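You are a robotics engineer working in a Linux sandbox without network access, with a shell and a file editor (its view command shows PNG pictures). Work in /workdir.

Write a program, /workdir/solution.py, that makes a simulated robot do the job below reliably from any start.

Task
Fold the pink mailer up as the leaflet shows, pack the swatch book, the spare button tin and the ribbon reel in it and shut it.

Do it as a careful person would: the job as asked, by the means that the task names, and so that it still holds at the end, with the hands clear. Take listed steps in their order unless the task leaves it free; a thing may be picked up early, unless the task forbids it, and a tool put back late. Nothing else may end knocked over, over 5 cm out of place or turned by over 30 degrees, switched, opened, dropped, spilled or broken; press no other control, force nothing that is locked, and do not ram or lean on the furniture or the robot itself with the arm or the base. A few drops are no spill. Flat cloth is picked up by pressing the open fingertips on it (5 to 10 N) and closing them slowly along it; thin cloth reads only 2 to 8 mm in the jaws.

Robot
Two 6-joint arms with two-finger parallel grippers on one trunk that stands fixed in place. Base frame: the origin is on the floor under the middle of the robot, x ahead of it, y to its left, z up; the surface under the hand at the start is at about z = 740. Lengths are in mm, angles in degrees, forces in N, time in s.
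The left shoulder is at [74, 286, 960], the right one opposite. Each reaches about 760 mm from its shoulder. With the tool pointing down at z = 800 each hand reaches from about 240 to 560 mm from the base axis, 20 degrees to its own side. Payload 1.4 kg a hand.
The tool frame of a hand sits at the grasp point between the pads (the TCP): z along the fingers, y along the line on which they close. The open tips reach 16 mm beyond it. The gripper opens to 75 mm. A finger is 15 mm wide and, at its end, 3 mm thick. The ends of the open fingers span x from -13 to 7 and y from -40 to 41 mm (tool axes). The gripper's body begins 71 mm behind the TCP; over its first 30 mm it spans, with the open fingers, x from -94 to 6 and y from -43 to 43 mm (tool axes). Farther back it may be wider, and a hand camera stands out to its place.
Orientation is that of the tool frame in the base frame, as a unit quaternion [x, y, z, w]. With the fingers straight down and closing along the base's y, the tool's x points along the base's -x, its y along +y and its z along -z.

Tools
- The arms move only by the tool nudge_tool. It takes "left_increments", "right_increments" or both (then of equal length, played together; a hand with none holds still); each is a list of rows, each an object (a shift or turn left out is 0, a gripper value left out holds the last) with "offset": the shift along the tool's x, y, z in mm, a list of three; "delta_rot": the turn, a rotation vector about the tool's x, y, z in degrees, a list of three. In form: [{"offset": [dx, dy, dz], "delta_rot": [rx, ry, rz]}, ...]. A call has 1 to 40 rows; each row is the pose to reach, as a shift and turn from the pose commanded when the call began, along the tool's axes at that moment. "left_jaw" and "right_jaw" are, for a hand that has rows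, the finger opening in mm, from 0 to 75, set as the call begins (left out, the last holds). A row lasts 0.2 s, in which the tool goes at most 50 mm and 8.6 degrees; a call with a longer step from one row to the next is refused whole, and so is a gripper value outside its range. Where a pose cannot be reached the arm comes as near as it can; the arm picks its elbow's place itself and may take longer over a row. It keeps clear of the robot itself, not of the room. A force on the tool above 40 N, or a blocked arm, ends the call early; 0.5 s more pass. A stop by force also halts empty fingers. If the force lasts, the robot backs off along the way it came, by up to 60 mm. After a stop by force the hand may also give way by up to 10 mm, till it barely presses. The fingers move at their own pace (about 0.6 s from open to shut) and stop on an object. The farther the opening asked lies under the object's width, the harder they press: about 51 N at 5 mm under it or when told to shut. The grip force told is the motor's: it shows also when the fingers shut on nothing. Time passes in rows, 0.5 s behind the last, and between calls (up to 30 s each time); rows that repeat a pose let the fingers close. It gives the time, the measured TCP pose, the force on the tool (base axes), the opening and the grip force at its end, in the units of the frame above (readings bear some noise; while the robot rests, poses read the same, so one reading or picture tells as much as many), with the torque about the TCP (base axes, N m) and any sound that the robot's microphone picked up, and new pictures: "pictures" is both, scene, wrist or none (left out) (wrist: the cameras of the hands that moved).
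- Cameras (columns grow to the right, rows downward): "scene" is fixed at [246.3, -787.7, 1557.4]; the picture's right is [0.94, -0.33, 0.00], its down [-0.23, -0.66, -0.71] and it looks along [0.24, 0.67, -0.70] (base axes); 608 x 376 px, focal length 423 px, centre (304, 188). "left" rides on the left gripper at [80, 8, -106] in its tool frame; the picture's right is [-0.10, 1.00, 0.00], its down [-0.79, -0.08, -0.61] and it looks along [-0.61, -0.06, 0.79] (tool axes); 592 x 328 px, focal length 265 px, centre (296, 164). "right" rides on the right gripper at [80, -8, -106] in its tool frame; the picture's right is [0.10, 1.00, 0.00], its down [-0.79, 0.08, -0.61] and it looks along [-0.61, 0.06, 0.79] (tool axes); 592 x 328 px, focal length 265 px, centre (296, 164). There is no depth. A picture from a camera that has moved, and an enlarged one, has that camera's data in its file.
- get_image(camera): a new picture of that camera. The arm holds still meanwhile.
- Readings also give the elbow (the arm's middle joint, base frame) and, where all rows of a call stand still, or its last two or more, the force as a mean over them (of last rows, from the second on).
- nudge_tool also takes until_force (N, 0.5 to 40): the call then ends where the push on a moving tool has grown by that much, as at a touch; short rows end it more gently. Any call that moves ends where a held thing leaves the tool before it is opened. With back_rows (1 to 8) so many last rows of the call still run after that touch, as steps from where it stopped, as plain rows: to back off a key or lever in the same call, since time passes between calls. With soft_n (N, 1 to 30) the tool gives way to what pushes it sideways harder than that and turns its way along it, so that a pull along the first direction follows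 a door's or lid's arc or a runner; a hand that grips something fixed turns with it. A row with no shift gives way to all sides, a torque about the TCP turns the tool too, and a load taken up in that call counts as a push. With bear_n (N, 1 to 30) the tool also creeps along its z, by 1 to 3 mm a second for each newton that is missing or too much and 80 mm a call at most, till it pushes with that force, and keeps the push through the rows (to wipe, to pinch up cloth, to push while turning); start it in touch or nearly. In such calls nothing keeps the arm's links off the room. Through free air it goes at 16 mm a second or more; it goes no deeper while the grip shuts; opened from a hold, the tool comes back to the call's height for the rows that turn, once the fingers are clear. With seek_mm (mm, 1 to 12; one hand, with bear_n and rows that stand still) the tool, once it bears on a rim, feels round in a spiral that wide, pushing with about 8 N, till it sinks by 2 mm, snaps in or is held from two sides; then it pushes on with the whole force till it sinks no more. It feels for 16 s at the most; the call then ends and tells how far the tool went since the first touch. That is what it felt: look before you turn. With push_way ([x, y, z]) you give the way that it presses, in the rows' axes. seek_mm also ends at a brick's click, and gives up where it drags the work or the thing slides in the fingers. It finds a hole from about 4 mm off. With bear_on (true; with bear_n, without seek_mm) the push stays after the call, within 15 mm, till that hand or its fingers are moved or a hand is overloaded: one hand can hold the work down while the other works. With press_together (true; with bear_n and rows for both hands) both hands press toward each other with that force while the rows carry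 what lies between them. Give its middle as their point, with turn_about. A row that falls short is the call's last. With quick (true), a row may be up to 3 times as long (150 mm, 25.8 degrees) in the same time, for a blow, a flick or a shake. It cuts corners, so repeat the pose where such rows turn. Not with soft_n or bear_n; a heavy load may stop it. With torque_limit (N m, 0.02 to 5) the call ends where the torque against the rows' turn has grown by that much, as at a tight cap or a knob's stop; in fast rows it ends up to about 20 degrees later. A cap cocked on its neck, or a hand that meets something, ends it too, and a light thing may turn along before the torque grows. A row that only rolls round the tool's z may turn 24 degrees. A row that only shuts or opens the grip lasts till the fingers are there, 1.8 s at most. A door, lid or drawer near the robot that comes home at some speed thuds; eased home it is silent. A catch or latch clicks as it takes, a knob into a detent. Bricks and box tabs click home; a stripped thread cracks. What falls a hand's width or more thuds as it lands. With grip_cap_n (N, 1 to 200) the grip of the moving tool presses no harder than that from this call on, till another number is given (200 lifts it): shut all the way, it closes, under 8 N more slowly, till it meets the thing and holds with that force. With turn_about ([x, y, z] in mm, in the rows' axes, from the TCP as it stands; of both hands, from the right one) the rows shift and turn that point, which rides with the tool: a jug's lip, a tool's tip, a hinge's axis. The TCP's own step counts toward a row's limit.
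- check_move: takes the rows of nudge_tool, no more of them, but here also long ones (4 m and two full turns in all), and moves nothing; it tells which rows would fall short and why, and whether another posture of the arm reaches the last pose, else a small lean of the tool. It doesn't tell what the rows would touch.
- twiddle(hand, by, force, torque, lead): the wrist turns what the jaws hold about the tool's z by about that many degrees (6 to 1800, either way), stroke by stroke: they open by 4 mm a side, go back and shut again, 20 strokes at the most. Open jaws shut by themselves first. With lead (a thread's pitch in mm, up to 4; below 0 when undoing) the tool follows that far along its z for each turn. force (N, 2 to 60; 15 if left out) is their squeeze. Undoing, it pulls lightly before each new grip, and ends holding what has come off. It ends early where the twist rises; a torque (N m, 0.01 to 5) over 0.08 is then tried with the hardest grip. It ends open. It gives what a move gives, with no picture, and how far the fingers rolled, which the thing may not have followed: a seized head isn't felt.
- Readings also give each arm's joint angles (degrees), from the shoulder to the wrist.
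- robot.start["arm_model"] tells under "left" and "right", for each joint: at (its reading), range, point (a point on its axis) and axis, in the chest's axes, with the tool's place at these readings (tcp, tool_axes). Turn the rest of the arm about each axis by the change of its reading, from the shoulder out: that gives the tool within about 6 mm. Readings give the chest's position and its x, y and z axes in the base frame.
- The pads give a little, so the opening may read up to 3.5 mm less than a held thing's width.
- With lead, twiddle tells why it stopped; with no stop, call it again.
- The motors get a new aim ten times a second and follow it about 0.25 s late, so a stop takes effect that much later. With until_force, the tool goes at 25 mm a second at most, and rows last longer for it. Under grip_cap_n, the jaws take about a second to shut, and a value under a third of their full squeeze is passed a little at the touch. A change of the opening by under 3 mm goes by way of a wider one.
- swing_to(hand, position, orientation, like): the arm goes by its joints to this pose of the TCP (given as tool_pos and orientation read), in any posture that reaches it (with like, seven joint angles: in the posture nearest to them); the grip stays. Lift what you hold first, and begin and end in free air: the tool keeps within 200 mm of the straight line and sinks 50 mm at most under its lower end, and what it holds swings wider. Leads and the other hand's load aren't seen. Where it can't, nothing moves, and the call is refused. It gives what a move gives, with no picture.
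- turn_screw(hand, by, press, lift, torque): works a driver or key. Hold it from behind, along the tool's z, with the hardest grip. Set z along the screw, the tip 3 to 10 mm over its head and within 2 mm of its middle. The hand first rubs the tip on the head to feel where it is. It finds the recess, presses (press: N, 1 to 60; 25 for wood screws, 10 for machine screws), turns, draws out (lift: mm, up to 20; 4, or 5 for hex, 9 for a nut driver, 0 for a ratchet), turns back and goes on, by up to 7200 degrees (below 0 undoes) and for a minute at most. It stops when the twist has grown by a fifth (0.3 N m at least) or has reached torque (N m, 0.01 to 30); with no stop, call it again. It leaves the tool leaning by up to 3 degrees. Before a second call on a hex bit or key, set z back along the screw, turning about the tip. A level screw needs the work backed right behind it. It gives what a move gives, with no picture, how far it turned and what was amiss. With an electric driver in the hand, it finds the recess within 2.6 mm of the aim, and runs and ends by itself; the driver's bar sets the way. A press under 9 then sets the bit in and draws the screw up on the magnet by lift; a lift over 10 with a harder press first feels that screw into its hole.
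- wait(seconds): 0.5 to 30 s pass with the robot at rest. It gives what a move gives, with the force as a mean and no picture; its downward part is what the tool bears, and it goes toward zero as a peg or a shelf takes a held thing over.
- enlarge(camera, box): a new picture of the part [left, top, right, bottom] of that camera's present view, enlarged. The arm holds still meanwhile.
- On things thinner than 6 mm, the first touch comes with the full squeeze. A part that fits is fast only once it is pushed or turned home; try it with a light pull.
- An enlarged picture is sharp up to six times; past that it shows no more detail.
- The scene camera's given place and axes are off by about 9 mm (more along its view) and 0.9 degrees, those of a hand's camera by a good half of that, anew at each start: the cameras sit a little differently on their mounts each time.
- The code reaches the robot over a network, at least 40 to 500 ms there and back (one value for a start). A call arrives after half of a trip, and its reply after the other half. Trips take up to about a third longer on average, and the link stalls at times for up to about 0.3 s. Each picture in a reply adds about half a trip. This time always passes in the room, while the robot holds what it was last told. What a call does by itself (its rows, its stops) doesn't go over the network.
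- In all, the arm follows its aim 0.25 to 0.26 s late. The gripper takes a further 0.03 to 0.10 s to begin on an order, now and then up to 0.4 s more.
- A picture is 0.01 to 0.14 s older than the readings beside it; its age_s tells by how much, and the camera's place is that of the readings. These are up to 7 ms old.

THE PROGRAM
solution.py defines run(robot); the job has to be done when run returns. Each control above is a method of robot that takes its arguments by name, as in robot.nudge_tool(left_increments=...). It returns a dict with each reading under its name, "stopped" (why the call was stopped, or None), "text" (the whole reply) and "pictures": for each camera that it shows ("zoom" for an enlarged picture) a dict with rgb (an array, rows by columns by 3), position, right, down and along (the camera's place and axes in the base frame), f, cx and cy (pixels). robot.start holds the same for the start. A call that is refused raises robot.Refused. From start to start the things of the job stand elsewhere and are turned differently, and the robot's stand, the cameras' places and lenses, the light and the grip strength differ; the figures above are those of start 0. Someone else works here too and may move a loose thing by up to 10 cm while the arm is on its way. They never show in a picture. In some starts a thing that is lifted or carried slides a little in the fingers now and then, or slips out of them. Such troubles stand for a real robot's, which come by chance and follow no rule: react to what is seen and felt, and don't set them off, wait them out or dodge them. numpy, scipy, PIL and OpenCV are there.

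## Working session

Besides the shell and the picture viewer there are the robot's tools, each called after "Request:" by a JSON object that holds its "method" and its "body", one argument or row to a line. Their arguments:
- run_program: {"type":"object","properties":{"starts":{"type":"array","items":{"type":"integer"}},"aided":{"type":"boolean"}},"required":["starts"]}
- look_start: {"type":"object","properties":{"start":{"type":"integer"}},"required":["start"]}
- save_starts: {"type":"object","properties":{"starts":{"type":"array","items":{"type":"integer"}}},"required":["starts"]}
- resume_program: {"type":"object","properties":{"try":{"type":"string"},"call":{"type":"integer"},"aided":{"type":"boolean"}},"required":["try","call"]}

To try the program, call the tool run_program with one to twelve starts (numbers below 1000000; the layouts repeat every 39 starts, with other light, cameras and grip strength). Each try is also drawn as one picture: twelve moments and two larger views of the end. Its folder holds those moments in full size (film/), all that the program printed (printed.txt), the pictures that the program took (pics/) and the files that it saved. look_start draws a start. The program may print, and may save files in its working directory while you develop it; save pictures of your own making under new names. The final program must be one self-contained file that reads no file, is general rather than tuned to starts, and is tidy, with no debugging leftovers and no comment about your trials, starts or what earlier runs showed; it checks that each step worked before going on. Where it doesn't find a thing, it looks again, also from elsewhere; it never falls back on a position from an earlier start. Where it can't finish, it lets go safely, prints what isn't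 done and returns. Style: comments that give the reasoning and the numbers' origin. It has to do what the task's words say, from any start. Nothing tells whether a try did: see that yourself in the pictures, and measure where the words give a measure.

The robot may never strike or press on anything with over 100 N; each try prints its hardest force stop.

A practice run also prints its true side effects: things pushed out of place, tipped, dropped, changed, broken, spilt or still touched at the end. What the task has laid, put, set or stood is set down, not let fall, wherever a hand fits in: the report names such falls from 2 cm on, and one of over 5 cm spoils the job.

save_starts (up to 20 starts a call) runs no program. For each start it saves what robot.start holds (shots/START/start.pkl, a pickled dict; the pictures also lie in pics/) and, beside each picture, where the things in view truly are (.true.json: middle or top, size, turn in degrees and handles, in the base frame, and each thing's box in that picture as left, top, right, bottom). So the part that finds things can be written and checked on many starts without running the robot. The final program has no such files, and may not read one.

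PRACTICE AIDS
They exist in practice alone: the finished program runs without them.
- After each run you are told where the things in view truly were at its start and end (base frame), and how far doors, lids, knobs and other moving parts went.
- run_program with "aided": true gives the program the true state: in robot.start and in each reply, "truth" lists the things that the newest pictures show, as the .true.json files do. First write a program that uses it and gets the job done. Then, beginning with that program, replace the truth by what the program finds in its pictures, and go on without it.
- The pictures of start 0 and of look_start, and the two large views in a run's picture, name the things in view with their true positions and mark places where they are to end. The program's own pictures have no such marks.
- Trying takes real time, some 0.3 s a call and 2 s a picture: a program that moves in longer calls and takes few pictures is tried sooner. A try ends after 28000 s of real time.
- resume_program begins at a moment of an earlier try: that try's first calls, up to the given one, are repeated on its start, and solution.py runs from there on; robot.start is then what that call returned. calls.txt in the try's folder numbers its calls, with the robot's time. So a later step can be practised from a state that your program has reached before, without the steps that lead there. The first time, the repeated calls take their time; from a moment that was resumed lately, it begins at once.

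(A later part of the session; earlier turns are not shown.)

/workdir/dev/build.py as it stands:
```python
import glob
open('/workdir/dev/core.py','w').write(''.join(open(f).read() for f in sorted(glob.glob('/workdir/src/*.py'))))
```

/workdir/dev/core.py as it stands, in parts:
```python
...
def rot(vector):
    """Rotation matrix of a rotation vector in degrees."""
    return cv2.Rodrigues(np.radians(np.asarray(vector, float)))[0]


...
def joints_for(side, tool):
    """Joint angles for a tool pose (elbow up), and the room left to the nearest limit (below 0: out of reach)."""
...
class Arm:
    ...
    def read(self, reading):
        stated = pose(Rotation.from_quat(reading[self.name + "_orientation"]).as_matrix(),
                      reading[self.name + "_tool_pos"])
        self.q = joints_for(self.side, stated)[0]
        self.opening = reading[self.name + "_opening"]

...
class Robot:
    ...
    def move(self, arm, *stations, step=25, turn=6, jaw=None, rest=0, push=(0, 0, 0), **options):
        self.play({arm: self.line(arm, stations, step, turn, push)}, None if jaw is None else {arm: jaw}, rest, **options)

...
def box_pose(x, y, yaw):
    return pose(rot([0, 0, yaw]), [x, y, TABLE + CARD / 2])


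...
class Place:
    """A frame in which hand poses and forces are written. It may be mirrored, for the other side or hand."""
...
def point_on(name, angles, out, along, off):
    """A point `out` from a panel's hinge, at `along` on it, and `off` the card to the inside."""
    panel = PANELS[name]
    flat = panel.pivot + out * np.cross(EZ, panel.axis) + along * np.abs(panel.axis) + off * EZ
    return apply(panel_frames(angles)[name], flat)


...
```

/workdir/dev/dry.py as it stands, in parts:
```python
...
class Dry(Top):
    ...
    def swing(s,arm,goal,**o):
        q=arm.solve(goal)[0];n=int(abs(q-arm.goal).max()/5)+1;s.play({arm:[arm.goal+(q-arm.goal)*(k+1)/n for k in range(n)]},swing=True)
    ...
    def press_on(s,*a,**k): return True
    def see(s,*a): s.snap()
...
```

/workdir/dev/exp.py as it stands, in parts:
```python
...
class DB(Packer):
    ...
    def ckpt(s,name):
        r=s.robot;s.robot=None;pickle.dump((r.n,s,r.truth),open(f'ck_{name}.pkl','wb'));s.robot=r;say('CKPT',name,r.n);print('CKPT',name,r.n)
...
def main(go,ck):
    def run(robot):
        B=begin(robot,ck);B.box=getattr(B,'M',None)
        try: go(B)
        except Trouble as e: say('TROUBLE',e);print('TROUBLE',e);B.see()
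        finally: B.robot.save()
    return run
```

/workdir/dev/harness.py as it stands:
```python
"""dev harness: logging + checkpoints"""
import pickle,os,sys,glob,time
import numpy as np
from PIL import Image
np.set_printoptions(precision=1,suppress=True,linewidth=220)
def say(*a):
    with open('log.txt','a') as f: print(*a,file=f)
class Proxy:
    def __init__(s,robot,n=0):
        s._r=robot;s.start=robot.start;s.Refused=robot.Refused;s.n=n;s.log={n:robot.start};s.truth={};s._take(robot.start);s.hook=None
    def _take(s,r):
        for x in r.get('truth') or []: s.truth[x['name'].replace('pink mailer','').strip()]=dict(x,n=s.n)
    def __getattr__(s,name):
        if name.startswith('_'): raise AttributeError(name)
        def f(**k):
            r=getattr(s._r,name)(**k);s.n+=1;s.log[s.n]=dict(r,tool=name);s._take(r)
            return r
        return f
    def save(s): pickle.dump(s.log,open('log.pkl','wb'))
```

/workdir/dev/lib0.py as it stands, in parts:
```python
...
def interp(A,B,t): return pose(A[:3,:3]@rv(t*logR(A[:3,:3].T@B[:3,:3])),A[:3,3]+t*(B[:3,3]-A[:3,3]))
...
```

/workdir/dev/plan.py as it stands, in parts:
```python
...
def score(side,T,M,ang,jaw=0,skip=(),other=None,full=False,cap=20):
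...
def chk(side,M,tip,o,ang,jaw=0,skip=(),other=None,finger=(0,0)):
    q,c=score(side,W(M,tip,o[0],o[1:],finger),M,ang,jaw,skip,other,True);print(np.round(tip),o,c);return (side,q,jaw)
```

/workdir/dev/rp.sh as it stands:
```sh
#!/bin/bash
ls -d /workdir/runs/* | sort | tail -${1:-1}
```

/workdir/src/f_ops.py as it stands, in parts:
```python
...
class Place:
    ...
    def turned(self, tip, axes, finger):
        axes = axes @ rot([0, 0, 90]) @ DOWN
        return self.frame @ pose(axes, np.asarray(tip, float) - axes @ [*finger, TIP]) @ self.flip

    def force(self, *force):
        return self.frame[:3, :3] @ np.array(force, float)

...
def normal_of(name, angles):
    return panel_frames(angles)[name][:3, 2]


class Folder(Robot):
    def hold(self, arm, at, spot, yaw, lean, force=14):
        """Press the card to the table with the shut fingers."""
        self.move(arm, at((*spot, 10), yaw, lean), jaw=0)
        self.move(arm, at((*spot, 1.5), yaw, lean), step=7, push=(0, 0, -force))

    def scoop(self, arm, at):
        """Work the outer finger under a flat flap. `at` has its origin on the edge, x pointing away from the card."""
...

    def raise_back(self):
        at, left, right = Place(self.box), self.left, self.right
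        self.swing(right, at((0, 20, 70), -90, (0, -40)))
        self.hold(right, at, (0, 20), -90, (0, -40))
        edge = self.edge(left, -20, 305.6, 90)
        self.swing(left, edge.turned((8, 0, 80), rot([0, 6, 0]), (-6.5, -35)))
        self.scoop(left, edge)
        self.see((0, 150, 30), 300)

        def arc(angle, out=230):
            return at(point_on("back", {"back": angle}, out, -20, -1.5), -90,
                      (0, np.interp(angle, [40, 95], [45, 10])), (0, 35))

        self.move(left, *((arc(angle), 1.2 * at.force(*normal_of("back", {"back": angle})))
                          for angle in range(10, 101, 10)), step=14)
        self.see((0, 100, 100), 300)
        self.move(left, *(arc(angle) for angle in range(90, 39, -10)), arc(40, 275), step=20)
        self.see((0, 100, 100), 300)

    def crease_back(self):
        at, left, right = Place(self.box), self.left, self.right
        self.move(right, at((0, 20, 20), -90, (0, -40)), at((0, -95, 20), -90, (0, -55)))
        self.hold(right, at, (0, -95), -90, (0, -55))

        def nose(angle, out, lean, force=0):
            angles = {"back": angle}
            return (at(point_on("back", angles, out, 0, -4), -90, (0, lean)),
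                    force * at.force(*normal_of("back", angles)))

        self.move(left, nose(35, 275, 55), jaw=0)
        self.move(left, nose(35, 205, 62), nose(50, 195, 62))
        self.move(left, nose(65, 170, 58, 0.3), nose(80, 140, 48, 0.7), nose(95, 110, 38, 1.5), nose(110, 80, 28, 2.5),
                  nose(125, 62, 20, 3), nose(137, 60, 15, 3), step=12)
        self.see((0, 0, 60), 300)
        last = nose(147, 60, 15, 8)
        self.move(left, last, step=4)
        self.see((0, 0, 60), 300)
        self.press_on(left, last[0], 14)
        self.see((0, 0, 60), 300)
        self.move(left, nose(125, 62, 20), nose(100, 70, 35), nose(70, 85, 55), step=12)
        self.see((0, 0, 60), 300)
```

```bash
cd /workdir; cat dev/exp.py dev/dry.py dev/t1.py dev/plan.py dev/viz.py dev/expcal.py dev/show.py dev/lg.sh
```

```text
from core import *
import core,harness,pickle,os
from harness import say
class DB(Packer):
    """dev robot: logs every move"""
    def play(s,rows,jaws=None,rest=0,**o):
        try: Robot.play(s,rows,jaws,rest,**o)
        finally:
            r=s.robot.log[s.robot.n]
            for a in set(rows)|set(jaws or {}):
                Mi=inverse(s.M) if hasattr(s,'M') else np.eye(4)
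                say(f"[{s.robot.n}] {getattr(s,"tag","")} {a.name[0]} tip{apply(Mi,a.tip)} off{Mi[:3,:3]@(a.tip-apply(a.target,[0,0,TIP]))} F{Mi[:3,:3]@a.force()} Fr{Mi[:3,:3]@np.array(r[a.name+'_wrist_force'])} o{a.opening}",r['stopped'] or '',*s.sounds);s.sounds.clear()
    def W(s,tip,yaw=0,lean=(0,0),finger=(0,0)):
        """hand pose in the mailer frame (yaw 0: camera to the front)"""
        return s.M@hand_pose(tip,yaw+90,lean,finger)
    def F(s,*f): return s.M[:3,:3]@np.array(f,float)
    def see(s,p=(0,0,30),w=230,*cams):
        c=s.scene;d=apply(s.M,p)-c['position'];z=d@c['along']
        u=c['cx']+c['f']*(d@c['right'])/z;v=c['cy']+c['f']*(d@c['down'])/z;k=w*c['f']/z
        s.call('enlarge',camera='scene',box=[int(x) for x in(max(0,u-k),max(0,v-k*.62),min(608,u+k),min(376,v+k*.62))]);n0=s.robot.n
        for cam in cams: s.call('get_image',camera=cam)
        T=s.robot.truth
        m=T['']
        say(f'   SEE {n0}: box',m['centre'],m['yaw'],m['tilt'],{k.replace('right ','R').replace('left ','L').replace(' wall',''):round(v['now']) for k,v in T.items() if 'now' in v and v['n']>=n0 and abs(v['now'])>.6})
    def zoom(s,arm,p,w=50):
        u=apply(inverse(camera_mount(arm.side,arm.errors)),p);u=u[:2]/u[2]*264.8+[296,164]
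        return s.call('enlarge',camera=arm.name,box=[int(u[0]-w),int(u[1]-w*.55),int(u[0]+w),int(u[1]+w*.55)])
    def trueM(s):
        T=s.robot.truth;n=T['']['n']
        LOC={'right outer wall':(93.2,0),'left outer wall':(-93.2,0),'front wall':(0,-56.5),'back wall':(0,56.5)}
        a=[0j];b=[complex(*T['']['centre'][:2])];ys=[]
        for k,v in LOC.items():
            if k in T and T[k]['n']==n: a.append(complex(*v));b.append(complex(*T[k]['pivot'][:2]))
        a=np.array(a);b=np.array(b);r=np.vdot(a-a.mean(),b-b.mean())+1e4*np.exp(1j*np.radians(T['']['yaw']));r/=abs(r);c=b.mean()-r*a.mean()
        s.M=box_pose(c.real,c.imag,np.degrees(np.angle(r)));s.box=s.M;return s.M
    def true_things(s):
        if not hasattr(s,'things'): s.things=[Thing('swatch book','left',85,52),Thing('spare button tin','right',46,46),Thing('ribbon reel','right',48,48)]
        for t in s.things:
            v=s.robot.truth.get(t.name)
            if v: t.place=lying(*v['centre'][:2],0 if t.round else v['yaw'])
    def find_thing(s,arm,thing): s.true_things()
    def see_thing(s,arm,thing): s.call('get_image',camera=arm.name);s.true_things();return True
    def ckpt(s,name):
        r=s.robot;s.robot=None;pickle.dump((r.n,s,r.truth),open(f'ck_{name}.pkl','wb'));s.robot=r;say('CKPT',name,r.n);print('CKPT',name,r.n)
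def begin(robot,ck=None):
    if ck is None:
        B=DB(harness.Proxy(robot));B.scene={k:v for k,v in robot.start['pictures']['scene'].items() if k!='rgb'};return B
    import glob
    n,B,tr=pickle.load(open(sorted(glob.glob(f'/workdir/runs/{ck[0]:03d}_*/ck_{ck[1]}.pkl'))[-1],'rb'));B.robot=harness.Proxy(robot,n);B.robot.truth=tr;B.left=B.arms['left'];B.right=B.arms['right']
    for a in B.arms.values(): a.push=getattr(a,'push',np.zeros(3))
    return B

def main(go,ck):
    def run(robot):
        B=begin(robot,ck);B.box=getattr(B,'M',None)
        try: go(B)
        except Trouble as e: say('TROUBLE',e);print('TROUBLE',e);B.see()
        finally: B.robot.save()
    return run
"""kinematic dry run: reach, stand, leaflet, table, hand-hand"""
from plan import *
import core,sys
Top=[c for c in vars(core).values() if isinstance(c,type) and issubclass(c,Robot)][-1]
class Dry(Top):
    def __init__(s,box,ang=None):
        s.arms={}
        for n,sd in SIDES.items():
            T=hand_pose([330,400*sd,930],-35*sd);s.arms[n]=Arm(n,{n+'_orientation':Rotation.from_matrix(T[:3,:3]).as_quat(),n+'_tool_pos':T[:3,3],n+'_opening':0})
        s.left,s.right=s.arms['left'],s.arms['right'];s.box=box;s.sounds=[];s.angles=dict(ang or {});s.k=0;s.ims=[];s.state=None;s.rows=0;s.card=False
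    def line(s,arm,stations,step=25,turn=6,push=(0,0,0)):
        out=[];last=arm.target
        for st in stations:
            g=st[0] if isinstance(st,tuple) else st;far,an=distance(last,g);n=max(1,int(max(far/25,an/8))+1)
            for t in np.arange(1,n+1)/n: out.append(between(last,g,t))
            last=g
        s.bad=[(arm.room(T),apply(inverse(s.box),apply(T,[0,0,TIP])),arm.solve(T)[0]) for T in out]
        return [b[2] for b in s.bad]
    def swing(s,arm,goal,**o):
        q=arm.solve(goal)[0];n=int(abs(q-arm.goal).max()/5)+1;s.play({arm:[arm.goal+(q-arm.goal)*(k+1)/n for k in range(n)]},swing=True)
    def play(s,rows,jaws=None,rest=0,swing=False,**o):
        s.k+=1;fr=sys._getframe();
        while fr.f_code.co_name in('play','move','swing','grip','rise','park','hold','press_on'): fr=fr.f_back
        for a,j in (jaws or {}).items(): a.jaw=a.opening=j
        for a,path in rows.items():
            b=s.left if a is s.right else s.right;ot=cKDTree(np.concatenate(list(arm_cloud(b.side,b.q,b.jaw).values())));w={}
            for q in path:
                T=chain(a.side,q)[0];cl=arm_cloud(a.side,q,a.jaw);P=np.concatenate(list(cl.values()));tip=apply(inverse(s.box),apply(T,[0,0,TIP])).round()
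                c={'room':(a.room(T) if swing else 99,8),'other':(ot.query(P[::3],distance_upper_bound=50)[0].min(),20),'leaflet':(room_gap(cl)[1],15),'table':(min(v[:,2].min() for k,v in cl.items() if k[:3] not in('tip','fin'))-TABLE,10)}
                if swing or s.card:
                    for k,v in clear(cl,s.box,s.angles,() if swing else ('',),15).items():
                        if swing or k[0][:3]!='fin' or v<1: c['/'.join(k)]=(v,12 if k[0][:3]!='fin' or swing else 1)
                for k,(v,lim) in c.items():
                    if v<lim and v<w.get(k,(99,))[0]: w[k]=(round(v),tip)
            if not swing and hasattr(s,'bad'):
                m=min(s.bad,key=lambda t:t[0])
                if m[0]<8: w['room']=(round(m[0]),m[1].round(),m[2].round())
                del s.bad
            if w: print(f'{fr.f_code.co_name}:{fr.f_lineno} {a.name[0]}',*[f'{k} {v[0]}@{v[1]}'+(f' q{v[2]}' if len(v)>2 else '') for k,v in sorted(w.items(),key=lambda t:t[1][0])[:4]])
            a.goal=a.aim=a.q=path[-1]
    def press_on(s,*a,**k): return True
    def see(s,*a): s.snap()
    def snap(s,view=(200,35)): s.ims.append(draw([(a.side,a.q,a.jaw) for a in s.arms.values()],s.box,s.angles,view,size=(310,250),scale=.5,label=str(len(s.ims))))
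from dry import *
D=Dry(box_pose(399,109,-14));D.raise_back();D.angles['back']=48;D.crease_back()
from viz import *
np.set_printoptions(precision=1,suppress=True,linewidth=200)
def W(M,tip,yaw=0,lean=(0,0),finger=(0,0)): return M@hand_pose(tip,yaw+90,lean,finger)
def room_gap(cl):
    """gap to platform and to the nearest leaflet"""
    p=np.concatenate([v for k,v in cl.items() if k!='fore'])
    g=np.hypot(np.maximum(p[:,0]-150,0),np.maximum(p[:,2]-850,0)).min()
    d=np.maximum(((510-p[:,0])*.85+(p[:,2]-740)*.53),p[:,1]+20)
    return g,d.min()
def score(side,T,M,ang,jaw=0,skip=(),other=None,full=False,cap=20):
    q,room=joints_for(side,T)
    if room<3 and not full: return room-50
    cl=arm_cloud(side,q,jaw)
    c=clear(cl,M,ang,skip,cap)
    # fingers near the tip may be close to card by design
    c={k:(v*2.5 if k[0].startswith('fin') else v*4+8 if k[0].startswith('tip') else v) for k,v in c.items()}
    g,l=room_gap(cl);c['body','']=g-25;c['leaflet','']=l;c['room','']=room*1.5
    if other is not None: c['other','']=other.query(np.concatenate(list(cl.values()))[::3],distance_upper_bound=60)[0].min()
    if full: return q,{f'{k[0]}/{k[1]}':int(v) for k,v in sorted(c.items(),key=lambda t:t[1])[:4] if v<cap+10}
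    return min(cap,min(c.values()))
def tree(side,T,jaw):
    return cKDTree(np.concatenate(list(arm_cloud(side,joints_for(side,T)[0],jaw).values())))
def search(side,M,way,n=500,other=None,yaws=(-180,180),maxlean=70,seed=0,w=.06,cap=20):
    """way: list of (tip, ang, jaw, finger, skip). returns the best orientation path"""
    rng=np.random.default_rng(seed)
    O=np.c_[rng.uniform(*yaws,n*3),rng.uniform(-maxlean,maxlean,(n*3,2))];O=O[np.hypot(O[:,1],O[:,2])<maxlean][:n]
    f=lambda i,o:score(side,W(M,way[i][0],o[0],o[1:],way[i][3]),M,way[i][1],way[i][2],way[i][4],other,cap=cap)
    cand=[]
    for i in range(len(way)):
        s=np.array([f(i,o) for o in O]);k=np.argsort(-s)[:40];cand.append((O[k],s[k]))
    dist=lambda a,b:np.linalg.norm(a[:,None]-b[None],axis=-1)
    def dp(cand):
        cost=-cand[0][1];back=[]
        for (a,_),(b,s) in zip(cand,cand[1:]):
            t=cost[:,None]+w*dist(a,b)+.002*dist(a,b)**2;back.append(t.argmin(0));cost=t.min(0)-s+3*np.maximum(0,8-s)
        k=[cost.argmin()]
        for b in back[::-1]: k.append(b[k[-1]])
        return [cand[i][0][j] for i,j in enumerate(k[::-1])]
    for sd in(14,9,5):
        best=dp(cand);new=[]
        for i in range(len(way)):
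            nb=best[max(0,i-1):i+2];o=np.r_[nb,[np.mean(nb,0)],best[i]+rng.normal(0,sd,(30,3)),np.mean(nb,0)+rng.normal(0,sd,(15,3))].round();new.append((o,np.array([f(i,x) for x in o])))
        cand=new
    best=dp(cand)
    for i,o in enumerate(best): print(i,np.round(way[i][0]),o,score(side,W(M,way[i][0],o[0],o[1:],way[i][3]),M,way[i][1],way[i][2],way[i][4],other,True)[1])
    return best
def on(name,ang,r,along,off):
    """point on a panel: r from its hinge, `along` the hinge (blank coordinate), off along its inner normal"""
    p=PANELS[name];out=np.cross(EZ,p.axis);pt=p.pivot+r*out+abs(p.axis)*along+off*EZ
    return apply(panel_frames(ang)[name],pt)
if __name__=='__main__':
    for yaw,lean,xs in((0,(0,0),(230,)),(0,(-30,0),(350,320)),(0,(-45,0),(350,320)),(90,(-30,0),(290,260)),(90,(-45,0),(320,290)),(90,(-60,0),(380,350)),(-45,(-30,-30),(320,290))):
        print(yaw,lean,[round(room_gap(arm_cloud(-1,joints_for(-1,hand_pose([x,0,760],yaw,lean))[0],0))[0]) for x in xs])
def chk(side,M,tip,o,ang,jaw=0,skip=(),other=None,finger=(0,0)):
    q,c=score(side,W(M,tip,o[0],o[1:],finger),M,ang,jaw,skip,other,True);print(np.round(tip),o,c);return (side,q,jaw)
"""offline shapes, clearances, drawing"""
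from core import *
from scipy.spatial import ConvexHull,cKDTree
def box(x,y,z): return np.array([[a,b,c] for a in x for b in y for c in z],float)
def cyl(p,q,r,r2=None,n=12):
    p,q=np.array(p,float),np.array(q,float);d=unit(q-p);u=unit(np.cross(d,EX if abs(d[0])<.8 else EY));v=np.cross(d,u);t=np.linspace(0,2*np.pi,n,endpoint=False)[:,None]
    c=np.cos(t)*u+np.sin(t)*v;return np.r_[p+r*c,q+(r2 or r)*c]
def hand_parts(side,jaw):
    P={}
    for s in(1,-1):
        j=jaw/2
        a=[[x,s*(j+t*k),z] for z,x0,t in((16,-6.5,2.2),(-14,-33,7.5)) for x in(x0,6) for k in(0,1)]
        b=[[x,s*(j+t*k),z] for z,x0,t in((-14,-33,7.5),(-64,-77,22),(-71,-80,22)) for x in(x0,6) for k in(0,1)]
        P['tip%+d'%s]=np.array(a);P['fin%+d'%s]=np.array(b)
    P['rail']=box((-88,0),(-43,43),(-71,-90))
    P['body']=cyl((-44,0,-85),(-44,0,-135),36)
    P['knuckle']=box((-75,-12),(-32,32),(-135,-196))
    X=camera_mount(side,np.zeros(35));P['cam']=apply(X,box((-14,14),(-14,14),(-26,2)))
    P['stalk']=cyl((-10,0,-106),apply(X,[0,0,-12]),6,n=6)
    return P
def arm_parts(side,q,jaw,errors=None):
    T,at,ax=chain(side,q);C=np.eye(4) if errors is None else true_pose(side,q,errors)@inverse(T)
    P={k:apply(C@T,v) for k,v in hand_parts(side,jaw).items()}
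    P['wristlink']=apply(C,cyl(at[3],at[4],30));P['wristmotor']=apply(C,cyl(at[3]-35*ax[3],at[3]+35*ax[3],33))
    P['kmotor']=apply(C,cyl(at[4]-25*ax[4],at[4]+70*ax[4]*-side*-1,32))
    fd=rot([0,0,-side*q[0]])@rot([0,q[1]+q[2]-90,0])
    P['fore']=cyl(at[2]+60*fd[:,2],at[3],32);P['elbow']=cyl(at[2]-40*ax[2],at[2]+40*ax[2],45);P['upper']=cyl(at[1],at[2],36)
    return P
def surface(v,step=6):
    h=ConvexHull(v,qhull_options='QJ');out=[v]
    for t in h.simplices:
        a,b,c=v[t];n=int(max(np.linalg.norm(a-b),np.linalg.norm(a-c),np.linalg.norm(c-b))/step)+1
        i,j=np.mgrid[0:n+1,0:n+1];m=i+j<=n;out.append(a+(b-a)*i[m][:,None]/n+(c-a)*j[m][:,None]/n)
    p=np.concatenate(out);_,k=np.unique(np.round(p/(step*.7)),axis=0,return_index=True);return np.r_[v,p[k]]
_c={}
def arm_cloud(side,q,jaw):
    key=(side,round(jaw))
    if key not in _c: _c[key]={k:surface(v,3 if k[:3] in('tip','fin') else 7) for k,v in hand_parts(side,jaw).items()}
    T,at,ax=chain(side,q);P={k:apply(T,v) for k,v in _c[key].items()}
    def tube(p,q_,r,n): 
        c=cyl(p,q_,r);return np.concatenate([c[:12]+(c[12:]-c[:12])*t for t in np.linspace(0,1,n)])
    fd=rot([0,0,-side*q[0]])@rot([0,q[1]+q[2]-90,0])
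    P['wristlink']=np.r_[tube(at[3],at[4],30,6),tube(at[3]-35*ax[3],at[3]+35*ax[3],33,5),tube(at[4]-25*ax[4],at[4]+70*ax[4]*side,32,7)]
    P['fore']=tube(at[2]+60*fd[:,2],at[3],32,18)
    return P
def poly_dist(poly,p):
    a=poly[:,None];e=np.roll(poly,-1,0)[:,None]-a;d=p[None,:,:2]-a
    t=np.clip((d*e).sum(-1)/(e*e).sum(-1),0,1);o=np.linalg.norm(d-t[...,None]*e,axis=-1).min(0)
    b=a+e;ins=(((a[...,1]>p[:,1])!=(b[...,1]>p[:,1]))&(p[:,0]<e[...,0]*(p[:,1]-a[...,1])/(e[...,1]+1e-12)+a[...,0])).sum(0)%2==1
    return np.hypot(np.where(ins,0,o),p[:,2])-CARD/2
def clear(cloud,M,ang,skip=(),lim=15):
    """{(part,panel):gap} below lim"""
    F=panel_frames(ang);out={}
    for k,p in cloud.items():
        z=p[:,2].min()-TABLE
        if z<lim and not k.startswith('tip'): out[k,'table']=z
        for n,pan in PANELS.items():
            if k.startswith('tip') and any(n.startswith(s) for s in skip): continue
            l=apply(inverse(M@F[n]),p);l=l[abs(l[:,2])<lim+2]
            if len(l):
                d=poly_dist(pan.outline,l).min()
                if d<lim: out[k,n]=d
    return out
def apart(a,b):
    t=cKDTree(np.concatenate(list(b.values())));r={k:t.query(v)[0].min() for k,v in a.items()};k=min(r,key=r.get);return r[k],k
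def mailer_parts(M,ang):
    F=panel_frames(ang);return {n:apply(M@F[n],np.c_[p.outline,np.zeros(len(p.outline))]) for n,p in PANELS.items()}
def draw(arms,M,ang,view=(-60,30),centre=None,size=(420,320),scale=.6,label=''):
    """z-buffered orthographic view; view=(azimuth of the eye, elevation)"""
    az,el=view;e=np.array([cosd(el)*cosd(az),cosd(el)*sind(az),sind(el)]);r=unit(np.cross(EZ,e));u=np.cross(e,r)
    c=M[:3,3]+[0,0,90] if centre is None else np.array(centre);W,H=size
    im=np.full((H,W,3),235,'u1');zb=np.full((H,W),-1e9);Y,X=np.mgrid[0:H,0:W]
    def face(v,col,edge=False):
        p=np.c_[(v-c)@r*scale+W/2,H/2-(v-c)@u*scale,(v-c)@e];m=np.zeros((H,W),'u1');pp=np.round(p[:,:2]*8).astype('i4');cv2.fillPoly(m,[pp],1,shift=3)
        n=np.cross(v-v.mean(0),np.roll(v,-1,0)-v.mean(0)).sum(0);n/=np.linalg.norm(n)+1e-9
        if edge: cv2.polylines(m,[pp],True,2,shift=3)
        k=np.nonzero(m)
        if not len(k[0]): return
        A=np.linalg.lstsq(np.c_[p[:,:2],np.ones(len(p))],p[:,2],rcond=None)[0];z=np.clip(A[0]*k[1]+A[1]*k[0]+A[2],p[:,2].min(),p[:,2].max());ok=z>zb[k]
        k=(k[0][ok],k[1][ok]);zb[k]=z[ok];im[k]=np.array(col)*(.55+.45*abs(n@unit(e+.6*u+.3*r)))*np.where(m[k]==2,.5,1)[:,None]
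    face(np.array([[185,-600,739],[850,-600,739],[850,650,739],[185,650,739.]]),(215,185,140))
    for n,v in mailer_parts(M,ang).items(): face(v,(245,150,175),True)
    for side,q,jaw in arms:
        for k,v in arm_parts(side,q,jaw).items():
            for t in ConvexHull(v,qhull_options='QJ').simplices: face(v[t],(110,130,200) if side>0 else (110,180,120))
    cv2.putText(im,label,(3,13),0,.45,(0,0,0));return im
def sheet(ims,cols=4,out='/workdir/dev/a.png'):
    ims=ims+[ims[0]*0]*(-len(ims)%cols);cv2.imwrite(out,np.vstack([np.hstack(ims[i:i+cols]) for i in range(0,len(ims),cols)])[...,::-1])
from core import *
import core
from harness import say
import model0
def find_tip(c,u0):
    lum=c['rgb'].astype('f4').mean(-1);x,y=int(u0[0]),int(u0[1])
    p=cv2.resize(lum[y-22:y+26,x-22:x+22],None,fx=6,fy=6,interpolation=cv2.INTER_CUBIC)
    if np.percentile(p[:36],5)<85: return None
    thr=(np.median(p[:60])+np.percentile(p,4))/2
    n,lab=cv2.connectedComponents((p<thr).astype('u1'));k=np.bincount(lab[-1][lab[-1]>0],minlength=2).argmax()
    if k==0: return None
    m=lab==k;top=np.argmax(m.any(1));xs=np.nonzero(m[top+9])[0]
    if top<10 or len(xs)>60: return None
    return np.array([x-22+(xs.mean()+.5)/6,y-22+(top)/6])
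from gn import gn
TIPS=np.array([[5.4,-38.8,15.6],[5.4,38.8,15.6]])
def pj(C,P): p=apply(inverse(C),P);return p[...,:2]/p[...,2:]*264.8+[296,164]
def calibrate(B,M,n=14):
    rng=np.random.default_rng(1)
    park={h:hand_pose([330,430*SIDES[h],935],30*SIDES[h]) for h in SIDES}
    for h,a in B.arms.items(): B.swing(a,park[h])
    o,_=model0.outline();P=apply(M,np.c_[o,0*o[:,0]])
    for h,a in B.arms.items():
        X=camera_mount(a.side,a.errors);D=[];tips=[]
        while len(D)<n:
            ax=rng.normal(size=2);ax*=rng.uniform(0,45)/np.linalg.norm(ax)
            T=hand_pose([rng.uniform(240,520),rng.uniform(-100,250)*a.side,rng.uniform(810,920)],rng.uniform(-60,130)*-a.side,ax)
            q,mm=a.solve(T)
            if mm<10: continue
            path=[chain(a.side,a.goal+(q-a.goal)*t)[0] for t in np.linspace(0,1,12)]
            if min(p[2,3] for p in path)<815 or min((p@X)[0,3] for p in path)<190 or min(p[0,3] for p in path)<220: continue
            u=pj(T@X,P);vis=(u[:,0]>0)&(u[:,0]<592)&(u[:,1]>0)&(u[:,1]<np.where(abs(u[:,0]-296)<80,280,170))
            if vis.sum()<190: continue
            B.swing(a,T,rest=2);c=B.call('get_image',camera=h)['pictures'][h]
            C,k,e=model0.fitflat(c,M);Pp,tg,m=model0.fitflat.obs
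            say('cal',h,k,e,a.goal-a.q)
            D.append((a.q.copy(),a.way.copy(),Pp[::2],tg[::2]+.5,m[::2],gravity_torque(a.side,a.q),e))
            U=[find_tip(c,u) for u in pj(X,TIPS)]
            if all(u is not None for u in U): tips.append(U)
        tp=np.median(tips,0);say(tp,np.std(tips,0),len(tips))
        def res(x):
            X=camera_mount(a.side,x)
            return np.concatenate([((pj(true_pose(a.side,q,x,w,g)@X,Pp)-tg)*m).sum(1)*.5 for q,w,Pp,tg,m,g,e in D if e<.45]+[np.tile((pj(X,TIPS)-tp).ravel(),10)])
        x,r,sd=gn(res,np.zeros(35),ARM_SIGMA);say(h,'rms',2*1.48*np.median(abs(r)),x)
        B.swing(a,park[h]);a.errors=x
# show.py run idx:cam ... -> dev/a.png
import sys,pickle,glob
from PIL import Image,ImageDraw
def grid(ims,names,out,cols=3,scale=1):
    w=int(max(i.width for i in ims)*scale);h=int(max(i.height for i in ims)*scale)
    W=Image.new('RGB',(w*min(cols,len(ims)),h*((len(ims)+cols-1)//cols)))
    for i,(im,f) in enumerate(zip(ims,names)):
        im=im.resize((int(im.width*scale),int(im.height*scale)),Image.LANCZOS)
        ImageDraw.Draw(im).text((3,3),f,fill=(255,255,0))
        W.paste(im,(w*(i%cols),h*(i//cols)))
    W.save(out)
def rundir(r): return sorted(glob.glob(f'/workdir/runs/{int(r):03d}_*'))[-1] if r!='l' else sorted(glob.glob('/workdir/runs/*'),key=lambda f:int(f.split('/')[-1].split('_')[0]))[-1]
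if __name__=='__main__':
    a=sys.argv[1:];cols=3;sc=1
    while a[0].startswith('-'):
        if a[0]=='-c': cols=int(a[1])
        if a[0]=='-s': sc=float(a[1])
        a=a[2:]
    L=pickle.load(open(rundir(a[0])+'/log.pkl','rb'))
    ims=[];names=[]
    L=L if isinstance(L,dict) else dict(enumerate(L))
    sel=a[1:] or [str(i) for i in list(L)[1:]]
    for x in sel:
        i,_,c=x.partition(':')
        rng=range(int(i.split('-')[0]),int(i.split('-')[-1])+1)
        for i in rng:
          if i in L:
            for k,p in (L[i].get('pictures') or {}).items():
                if k.startswith(c): ims.append(Image.fromarray(p['rgb']));names.append(f'{i} {k}')
    grid(ims,names,'/workdir/dev/a.png',cols,sc); print(names)
#!/bin/sh
# last log: SEE lines with n preceding
f=$(sh /workdir/dev/rp.sh)/log.txt
if [ "$1" = a ]; then cut -c1-150 $f; else grep -B${1:-1} -v '^\[' $f | grep -v '^--' | cut -c1-150; fi
```

View /workdir/start0/pics/000_scene.png

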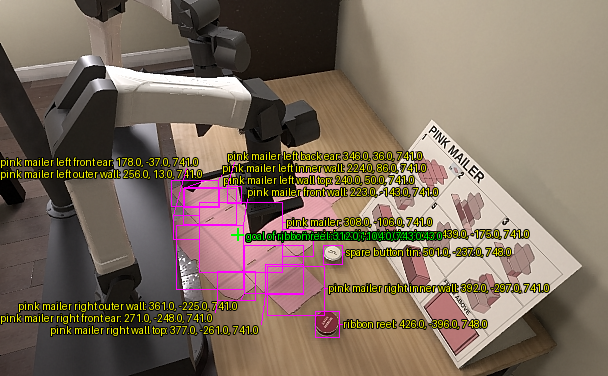

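```bash
cd /workdir/dev; cat > t1.py <<'E'
from dry import *
M=box_pose(405,125,-10);at=Place(M)
for th in (10,30,50,70,90,110,130):
    row=[]
    for lean in ((0,45),(-15,40),(-20,30),(-30,30),(-30,15),(-40,20),(-40,0)):
        T=at(point_on('back',{'back':th},230,-20,-1.5),-90,lean,(0,35));row.append(round(joints_for(1,T)[1]))
    print(th,row)
print('nose')
for th,r in ((60,110),(70,100),(80,80),(95,65),(120,60),(147,60)):
    row=[]
    for yaw,lean in ((-90,(0,55)),(-90,(-15,50)),(-90,(-15,35)),(-90,(-15,15)),(-45,(-15,50)),(0,(-15,45)),(0,(-15,30)),(0,(-15,10))):
        T=at(point_on('back',{'back':th},r,0,-4),yaw,lean);row.append((round(joints_for(1,T)[1]),round(score(1,T,M,{'back':th},0,('back','lid')))))
    print(th,row)
for y,l in ((-25,-55),(-50,-55)):
  for th in (130,147): chk(-1,M,(0,y,1.5),(-90,0,l),{'back':th},0,('floor',))
E
python3 t1.py
```

```text
10 [-7, 22, 42, 46, 56, 49, 36]
30 [-12, 15, 32, 45, 59, 51, 40]
50 [-13, 12, 27, 41, 49, 52, 45]
70 [-9, 16, 28, 42, 45, 53, 52]
90 [2, 26, 34, 48, 46, 54, 56]
110 [18, 41, 44, 58, 50, 54, 56]
130 [37, 56, 56, 58, 58, 53, 60]
nose
60 [(8, 0), (36, -1), (46, -3), (52, -3), (36, 0), (41, -1), (49, -3), (40, -3)]
70 [(13, 17), (36, 9), (50, -1), (53, -3), (36, 10), (41, -1), (45, -1), (36, -3)]
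80 [(20, 20), (36, 20), (51, 0), (57, -3), (36, 20), (41, -1), (41, -1), (33, -3)]
95 [(27, 20), (36, 20), (52, 20), (61, -1), (36, 20), (41, 20), (37, -1), (30, -1)]
120 [(34, 20), (36, 20), (52, 20), (63, 20), (36, 20), (38, 20), (33, 20), (25, 2)]
147 [(33, 20), (37, 20), (53, 20), (62, 20), (36, 20), (33, 20), (28, 20), (22, 20)]
[  0. -25.   2.] (-90, 0, -55) {'rail/front': 14, 'rail/front ear R': 14, 'rail/table': 17, 'fin-1/floor': 27}
[  0. -25.   2.] (-90, 0, -55) {'wristlink/tuck': 0, 'rail/lid': 0, 'rail/wing R': 0, 'body/tuck': 0}
[  0. -50.   2.] (-90, 0, -55) {'tip-1/front': 10, 'rail/table': 17, 'tip+1/front': 22, 'fin-1/front': 27}
[  0. -50.   2.] (-90, 0, -55) {'wristlink/tuck': -1, 'rail/tuck': 8, 'rail/lid': 9, 'rail/wing R': 9}
```

```bash
cd /workdir; python3 - <<'E'
s=open('src/f_ops.py').read()
i=s.index('    def raise_back')
s=s[:i]+'''    def raise_back(self):
        at, left, right = Place(self.box), self.left, self.right
        self.swing(right, at((0, -25, 70), -90, (0, -55)))
        self.hold(right, at, (0, -25), -90, (0, -55), 20)
        edge = self.edge(left, -20, 305.6, 90)
        self.swing(left, edge.turned((8, 0, 80), rot([0, 6, 0]), (-6.5, -35)))
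        self.scoop(left, edge)
        self.see((0, 150, 30), 300)

        def arc(angle, out=228):
            return at(point_on("back", {"back": angle}, out, -20, -1.5), -90,
                      (np.interp(angle, [5, 30], [-10, -25]), np.interp(angle, [5, 30], [42, 30])), (0, 35))

        self.move(left, *((arc(angle), 1.2 * at.force(*normal_of("back", {"back": angle})))
                          for angle in range(10, 131, 10)), step=14)
        self.see((0, 50, 100), 300)
        self.move(left, *(arc(angle) for angle in range(120, 59, -10)), arc(55, 250), arc(50, 280), step=20)
        self.see((0, 100, 100), 300)

    def crease_back(self):
        at, left, right = Place(self.box), self.left, self.right
        self.move(right, at((0, -25, 12), -90, (0, -55)))
        self.hold(right, at, (0, -50), -90, (0, -55))

        def nose(angle, out, lean, force=0):
            angles = {"back": angle}
            return (at(point_on("back", angles, out, 0, -4), -90, (-12, lean)),
                    force * at.force(*normal_of("back", angles)))

        self.move(left, nose(45, 250, 50), jaw=0)
        self.move(left, nose(50, 170, 52), nose(60, 110, 52))
        self.move(left, nose(80, 80, 48, 0.7), nose(95, 65, 38, 1.5), nose(110, 60, 30, 2.5),
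                  nose(125, 60, 22, 3), nose(137, 60, 15, 3), step=8)
        self.see((0, 0, 60), 300)
        last = nose(147, 60, 15, 8)
        self.move(left, last, step=4)
        self.see((0, 0, 60), 300)
        self.press_on(left, last[0], 14)
        self.see((0, 0, 60), 300)
        self.move(left, nose(125, 62, 22), nose(100, 70, 35), nose(70, 85, 52), step=12)
        self.see((0, 0, 60), 300)
'''
open('src/f_ops.py','w').write(s)
E
python3 dev/build.py; cd dev; cat > t1.py <<'E'
from dry import *
D=Dry(box_pose(399,109,-14));D.raise_back();D.angles['back']=68;D.crease_back()
E
python3 t1.py; cat > ../solution.py <<'E'
import sys
sys.path.insert(0,'/workdir/dev')
from exp import *
def go(B):
    B.raise_back();B.ckpt('raised');B.crease_back();B.ckpt('back')
run=main(go,(35,'A'))
E
```

```text
crease_back:504 l room -18@[ -0. 236. 174.] q[-22.  62.  37. 106.  44. -47.]
crease_back:505 l room -10@[  0. 219. 162.] q[-20.  57.  49.  98.  43. -45.]
```

Request:
{"method": "resume_program", "body": {
  "try": "035_start16",
  "call": 97,
  "aided": true
}}

```text
start 16: the program ran to its end; ended at 260 s after 20 calls; force stops 0; side effects: mailer is still touched; picture: runs/036_start16/film.png
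truly, at the start (base frame, mm): pink mailer middle [399.0, 109.0, 741.0], turned -14.0 degrees; swatch book middle [300.0, 452.0, 748.0], turned 52.0 degrees; pink mailer inside top [400.0, 113.0, 743.0], turned -14.0 degrees; spare button tin middle [408.0, -145.0, 748.0], turned -2.0 degrees; ribbon reel middle [335.0, -71.0, 748.0], turned -163.0 degrees; pink mailer left front ear middle [264.0, 49.0, 741.0], turned to -0.0 degrees (shut 90.0, open 0.0); pink mailer front wall middle [376.0, 19.0, 741.0], turned to 0.0 degrees (shut 90.0, open 0.0); pink mailer left back ear middle [309.0, 226.0, 741.0], turned to 0.0 degrees (shut 90.0, open 0.0); pink mailer left lid wing middle [338.0, 314.0, 741.0], turned to 0.0 degrees (shut 90.0, open 0.0); pink mailer left outer wall middle [273.0, 141.0, 741.0], turned to -0.0 degrees (shut 90.0, open 0.0); pink mailer left wall top middle [234.0, 151.0, 741.0], turned to 0.0 degrees (shut 90.0, open 0.0); pink mailer back wall middle [421.0, 200.0, 741.0], turned to -0.0 degrees (shut 90.0, open 0.0); pink mailer left inner wall middle [196.0, 161.0, 741.0], turned to 0.0 degrees (shut 90.0, open 0.0); pink mailer lid middle [444.0, 288.0, 741.0], turned to -0.0 degrees (shut 90.0, open 0.0); pink mailer right front ear middle [488.0, -8.0, 741.0], turned to -0.0 degrees (shut 90.0, open 0.0); pink mailer tuck flap middle [465.0, 373.0, 741.0], turned to -0.0 degrees (shut 90.0, open 0.0)
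truly, at the end (base frame, mm): pink mailer middle [399.0, 109.0, 741.0], turned -14.0 degrees; swatch book middle [261.0, 500.0, 748.0], turned 60.0 degrees; pink mailer inside top [400.0, 113.0, 743.0], turned -14.0 degrees; spare button tin middle [287.0, -399.0, 748.0], turned 44.0 degrees; ribbon reel middle [359.0, -421.0, 748.0], turned -163.0 degrees; pink mailer front wall middle [376.0, 19.0, 741.0], turned to 0.0 degrees (shut 90.0, open 0.0); pink mailer tuck flap middle [441.0, 277.0, 923.0], turned to 1.4 degrees (shut 90.0, open 0.0); pink mailer left front ear middle [264.0, 49.0, 742.0], turned to 0.0 degrees (shut 90.0, open 0.0); pink mailer back wall middle [417.0, 184.0, 772.0], turned to 56.6 degrees (shut 90.0, open 0.0); pink mailer left outer wall middle [273.0, 141.0, 742.0], turned to 0.0 degrees (shut 90.0, open 0.0); pink mailer right outer wall middle [525.0, 77.0, 742.0], turned to 0.0 degrees (shut 90.0, open 0.0); pink mailer lid middle [430.0, 232.0, 849.0], turned to 0.9 degrees (shut 90.0, open 0.0); pink mailer left wall top middle [234.0, 151.0, 742.0], turned to -0.0 degrees (shut 90.0, open 0.0); pink mailer left lid wing middle [324.0, 258.0, 848.0], turned to -0.0 degrees (shut 90.0, open 0.0); pink mailer left back ear middle [305.0, 211.0, 771.0], turned to 0.0 degrees (shut 90.0, open 0.0); pink mailer right back ear middle [529.0, 154.0, 771.0], turned to 0.0 degrees (shut 90.0, open 0.0)
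truly, parts that move: pink mailer left front ear turns from 90 (shut) to 0 (open) degrees: -0 at the start, -0 to -0 on the way, 0 at the end; pink mailer front wall turns from 90 (shut) to 0 (open) degrees: 0 at the start, 0 to 0 on the way, 0 at the end; pink mailer left back ear turns from 90 (shut) to 0 (open) degrees: 0 at the start, 0 to 0 on the way, 0 at the end; pink mailer left lid wing turns from 90 (shut) to 0 (open) degrees: 0 at the start, 0 to 0 on the way, -0 at the end; pink mailer left outer wall turns from 90 (shut) to 0 (open) degrees: -0 at the start, -0 to -0 on the way, 0 at the end; pink mailer left wall top turns from 90 (shut) to 0 (open) degrees: 0 at the start, 0 to 0 on the way, -0 at the end; pink mailer back wall turns from 90 (shut) to 0 (open) degrees: -0 at the start, -0 to 123.7 on the way, 56.6 at the end; pink mailer left inner wall turns from 90 (shut) to 0 (open) degrees: 0 at the start, 0 to 0 on the way, -0 at the end
CKPT raised 113
TROUBLE the left hand cannot reach [456. 351. 925.]
```

```bash
cd /workdir; sh dev/lg.sh a; python3 dev/show.py -s 0.6 -c 3 l
```

```text
[98]  r tip[  0.3 -26.9  69.8] off[ 0.3 -1.9 -0.2] F[0.1 0.1 0.3] Fr[0.1 0.2 0.7] o64.3 
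[99]  r tip[  1.8 -25.2  11.8] off[ 1.8 -0.2  1.8] F[ 0.  -0.1  0.4] Fr[-0.9 -0.4  1.3] o0.0 
[100]  r tip[ -7.  -34.   -7.3] off[11.7  4.1  3.6] F[  0.2  -0.2 -18.3] Fr[-1.  -2.2 23.6] o0.0 
[101]  l tip[-27.4 278.8  84.6] off[-0.9 -0.   0.9] F[-0.1  0.1 -0.3] Fr[-2.  -1.  -0.4] o69.6 
[102]  l tip[-25.9 277.8  25. ] off[ 0.6 -0.9  1.3] F[-0.2  0.3 -0.3] Fr[0.3 0.2 0.1] o69.6 
[103]  l tip[-26.3 277.3   3.6] off[0.2 0.5 1. ] F[-0.2  0.2 -1.8] Fr[-1.  -0.   3.9] o69.5 
[104]  l tip[-27.  268.3   5.9] off[-0.5 -1.5  1.2] F[-0.1 -2.5 -0.5] Fr[-0.2  3.2  1.6] o69.9 
[105]  l tip[-27.3 273.8   3. ] off[ 1.6 -1.5  0.9] F[-0.3  0.4 -1.9] Fr[ 0.8 -0.7  4.4] o69.5 
[106]  l tip[-27.9 268.7   3.5] off[ 1.  -1.5  1.4] F[-0.4 -3.3 -1.5] Fr[1.3 4.1 1.5] o69.9 
[107]  l tip[-20.4 270.6  39.7] off[ 0.5 -5.7  4.1] F[-0.2 -3.1  0.9] Fr[-1.   0.5  0.5] o69.8 
[108]  l tip[-22.9 268.9  31.5] off[-2.   8.5 -4.1] F[ 0.6 -2.4  0.6] Fr[ 1.7  3.7 -0.6] o69.8 
   SEE 109: box [399.0, 109.0, 741.0] -14.0 0 {'back': 2, 'lid': 3, 'tuck flap': 1}
[110]  l tip[ -24.5 -119.9  192. ] off[-0.7 -0.6 -0.5] F[ 0.3 -0.6 -0.5] Fr[1.1 0.2 0.9] o69.6 
   SEE 111: box [399.0, 109.0, 741.0] -14.0 0 {'back': 124, 'lid': 9, 'tuck flap': 4}
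[112]  l tip[-24.1 205.7 230.1] off[-0.3 -1.5 -0.4] F[0.2 0.3 0.7] Fr[-1.4 -1.8 -1.2] o69.6 
   SEE 113: box [399.0, 109.0, 741.0] -14.0 0 {'back': 57, 'lid': 1, 'tuck flap': 1}
CKPT raised 113
[114]  r tip[ -2.  -26.7   6.5] off[-2.  -1.7 -5.5] F[ 0.3 -0.2 -0.4] Fr[ 0.5  0.6 -0.8] o0.0 
[115]  r tip[ -4.1 -51.1   3.9] off[-4.1 -1.1 -6.1] F[ 0.  -1.7  1.1] Fr[-0.8  0.7 -1.2] o0.0 
[116]  r tip[ -6.7 -54.5  -3.3] off[-0.9 -0.9 -1.4] F[  0.2   0.1 -13.1] Fr[ 0.3 -0.8 15.7] o0.0 
TROUBLE the left hand cannot reach [456. 351. 925.]
   SEE 117: box [399.0, 109.0, 741.0] -14.0 0 {'back': 57, 'lid': 1, 'tuck flap': 1}
['109 zoom', '111 zoom', '113 zoom', '117 zoom']
```

View /workdir/dev/a.png

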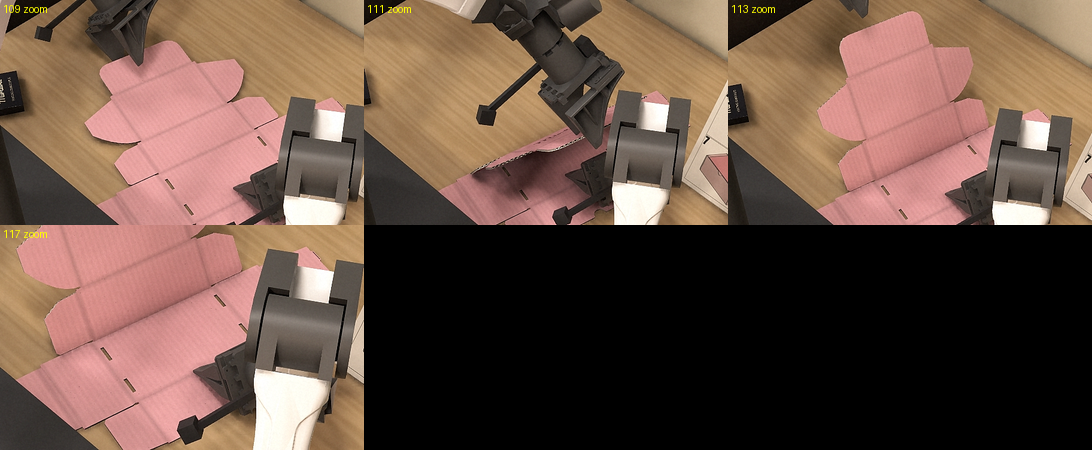

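```bash
cd /workdir; python3 - <<'E'
s=open('src/f_ops.py').read()
s=s.replace('''-90, (-12, lean)),''','''-90, (np.interp(out, [80, 220], [-12, -28]), lean)),''')
s=s.replace('''        self.move(left, nose(45, 250, 50), jaw=0)
        self.move(left, nose(50, 170, 52), nose(60, 110, 52))
        self.move(left, nose(80, 80, 48, 0.7), nose(95, 65, 38, 1.5), nose(110, 60, 30, 2.5),
                  nose(125, 60, 22, 3), nose(137, 60, 15, 3), step=8)
''','''        self.move(left, nose(45, 265, 38), jaw=0)
        self.move(left, nose(45, 215, 42), nose(70, 205, 42), nose(85, 160, 42, 0.4), nose(95, 110, 38, 1),
                  nose(110, 70, 30, 2), nose(125, 60, 22, 3), nose(137, 60, 15, 3), step=12)
''')
s=s.replace("arc(55, 250), arc(50, 280), step=20)","arc(50, 240), arc(48, 275), step=20)")
open('src/f_ops.py','w').write(s)
E
python3 dev/build.py; cd dev; python3 t1.py; cat > ../solution.py <<'E'
import sys
sys.path.insert(0,'/workdir/dev')
from exp import *
def go(B):
    B.crease_back();B.ckpt('back')
run=main(go,(36,'raised'))
E
```

```text
(no output)
```

Request:
{"method": "resume_program", "body": {
  "try": "036_start16",
  "call": 113,
  "aided": true
}}

```text
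start 16: the program ran to its end; ended at 279 s after 14 calls; force stops 0; side effects: mailer is still touched; picture: runs/037_start16/film.png
truly, at the start (base frame, mm): pink mailer middle [399.0, 109.0, 741.0], turned -14.0 degrees; swatch book middle [300.0, 452.0, 748.0], turned 52.0 degrees; pink mailer inside top [400.0, 113.0, 743.0], turned -14.0 degrees; spare button tin middle [408.0, -145.0, 748.0], turned -2.0 degrees; ribbon reel middle [335.0, -71.0, 748.0], turned -163.0 degrees; pink mailer left front ear middle [264.0, 49.0, 741.0], turned to -0.0 degrees (shut 90.0, open 0.0); pink mailer front wall middle [376.0, 19.0, 741.0], turned to 0.0 degrees (shut 90.0, open 0.0); pink mailer left back ear middle [309.0, 226.0, 741.0], turned to 0.0 degrees (shut 90.0, open 0.0); pink mailer left lid wing middle [338.0, 314.0, 741.0], turned to 0.0 degrees (shut 90.0, open 0.0); pink mailer left outer wall middle [273.0, 141.0, 741.0], turned to -0.0 degrees (shut 90.0, open 0.0); pink mailer left wall top middle [234.0, 151.0, 741.0], turned to 0.0 degrees (shut 90.0, open 0.0); pink mailer back wall middle [421.0, 200.0, 741.0], turned to -0.0 degrees (shut 90.0, open 0.0); pink mailer left inner wall middle [196.0, 161.0, 741.0], turned to 0.0 degrees (shut 90.0, open 0.0); pink mailer lid middle [444.0, 288.0, 741.0], turned to -0.0 degrees (shut 90.0, open 0.0); pink mailer right front ear middle [488.0, -8.0, 741.0], turned to -0.0 degrees (shut 90.0, open 0.0); pink mailer tuck flap middle [465.0, 373.0, 741.0], turned to -0.0 degrees (shut 90.0, open 0.0)
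truly, at the end (base frame, mm): pink mailer middle [398.0, 109.0, 741.0], turned -14.0 degrees; swatch book middle [261.0, 500.0, 748.0], turned 60.0 degrees; pink mailer inside top [399.0, 113.0, 743.0], turned -14.0 degrees; spare button tin middle [287.0, -399.0, 748.0], turned 44.0 degrees; ribbon reel middle [359.0, -421.0, 748.0], turned -163.0 degrees; pink mailer front wall middle [376.0, 19.0, 742.0], turned to 0.2 degrees (shut 90.0, open 0.0); pink mailer lid middle [416.0, 178.0, 869.0], turned to 0.4 degrees (shut 90.0, open 0.0); pink mailer back wall middle [413.0, 168.0, 778.0], turned to 83.3 degrees (shut 90.0, open 0.0); pink mailer left front ear middle [264.0, 48.0, 742.0], turned to 0.0 degrees (shut 90.0, open 0.0); pink mailer left lid wing middle [310.0, 205.0, 868.0], turned to -0.0 degrees (shut 90.0, open 0.0); pink mailer right lid wing middle [522.0, 151.0, 868.0], turned to -0.0 degrees (shut 90.0, open 0.0); pink mailer tuck flap middle [418.0, 188.0, 956.0], turned to -0.9 degrees (shut 90.0, open 0.0); pink mailer left back ear middle [303.0, 201.0, 776.0], turned to -11.4 degrees (shut 90.0, open 0.0); pink mailer right back ear middle [526.0, 144.0, 776.0], turned to -11.4 degrees (shut 90.0, open 0.0); pink mailer left outer wall middle [272.0, 141.0, 742.0], turned to 0.0 degrees (shut 90.0, open 0.0); pink mailer right outer wall middle [525.0, 77.0, 742.0], turned to 0.0 degrees (shut 90.0, open 0.0)
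truly, parts that move: pink mailer left front ear turns from 90 (shut) to 0 (open) degrees: -0 at the start, -0 to -0 on the way, 0 at the end; pink mailer front wall turns from 90 (shut) to 0 (open) degrees: 0 at the start, 0 to 0.2 on the way, 0.2 at the end; pink mailer left back ear turns from 90 (shut) to 0 (open) degrees: 0 at the start, -27.9 to 0 on the way, -11.4 at the end; pink mailer left lid wing turns from 90 (shut) to 0 (open) degrees: 0 at the start, 0 to 0 on the way, -0 at the end; pink mailer left outer wall turns from 90 (shut) to 0 (open) degrees: -0 at the start, -0 to -0 on the way, 0 at the end; pink mailer left wall top turns from 90 (shut) to 0 (open) degrees: 0 at the start, 0 to 0 on the way, -0 at the end; pink mailer back wall turns from 90 (shut) to 0 (open) degrees: -0 at the start, -0 to 146.9 on the way, 83.3 at the end; pink mailer left inner wall turns from 90 (shut) to 0 (open) degrees: 0 at the start, 0 to 0 on the way, -0 at the end
CKPT back 127
```

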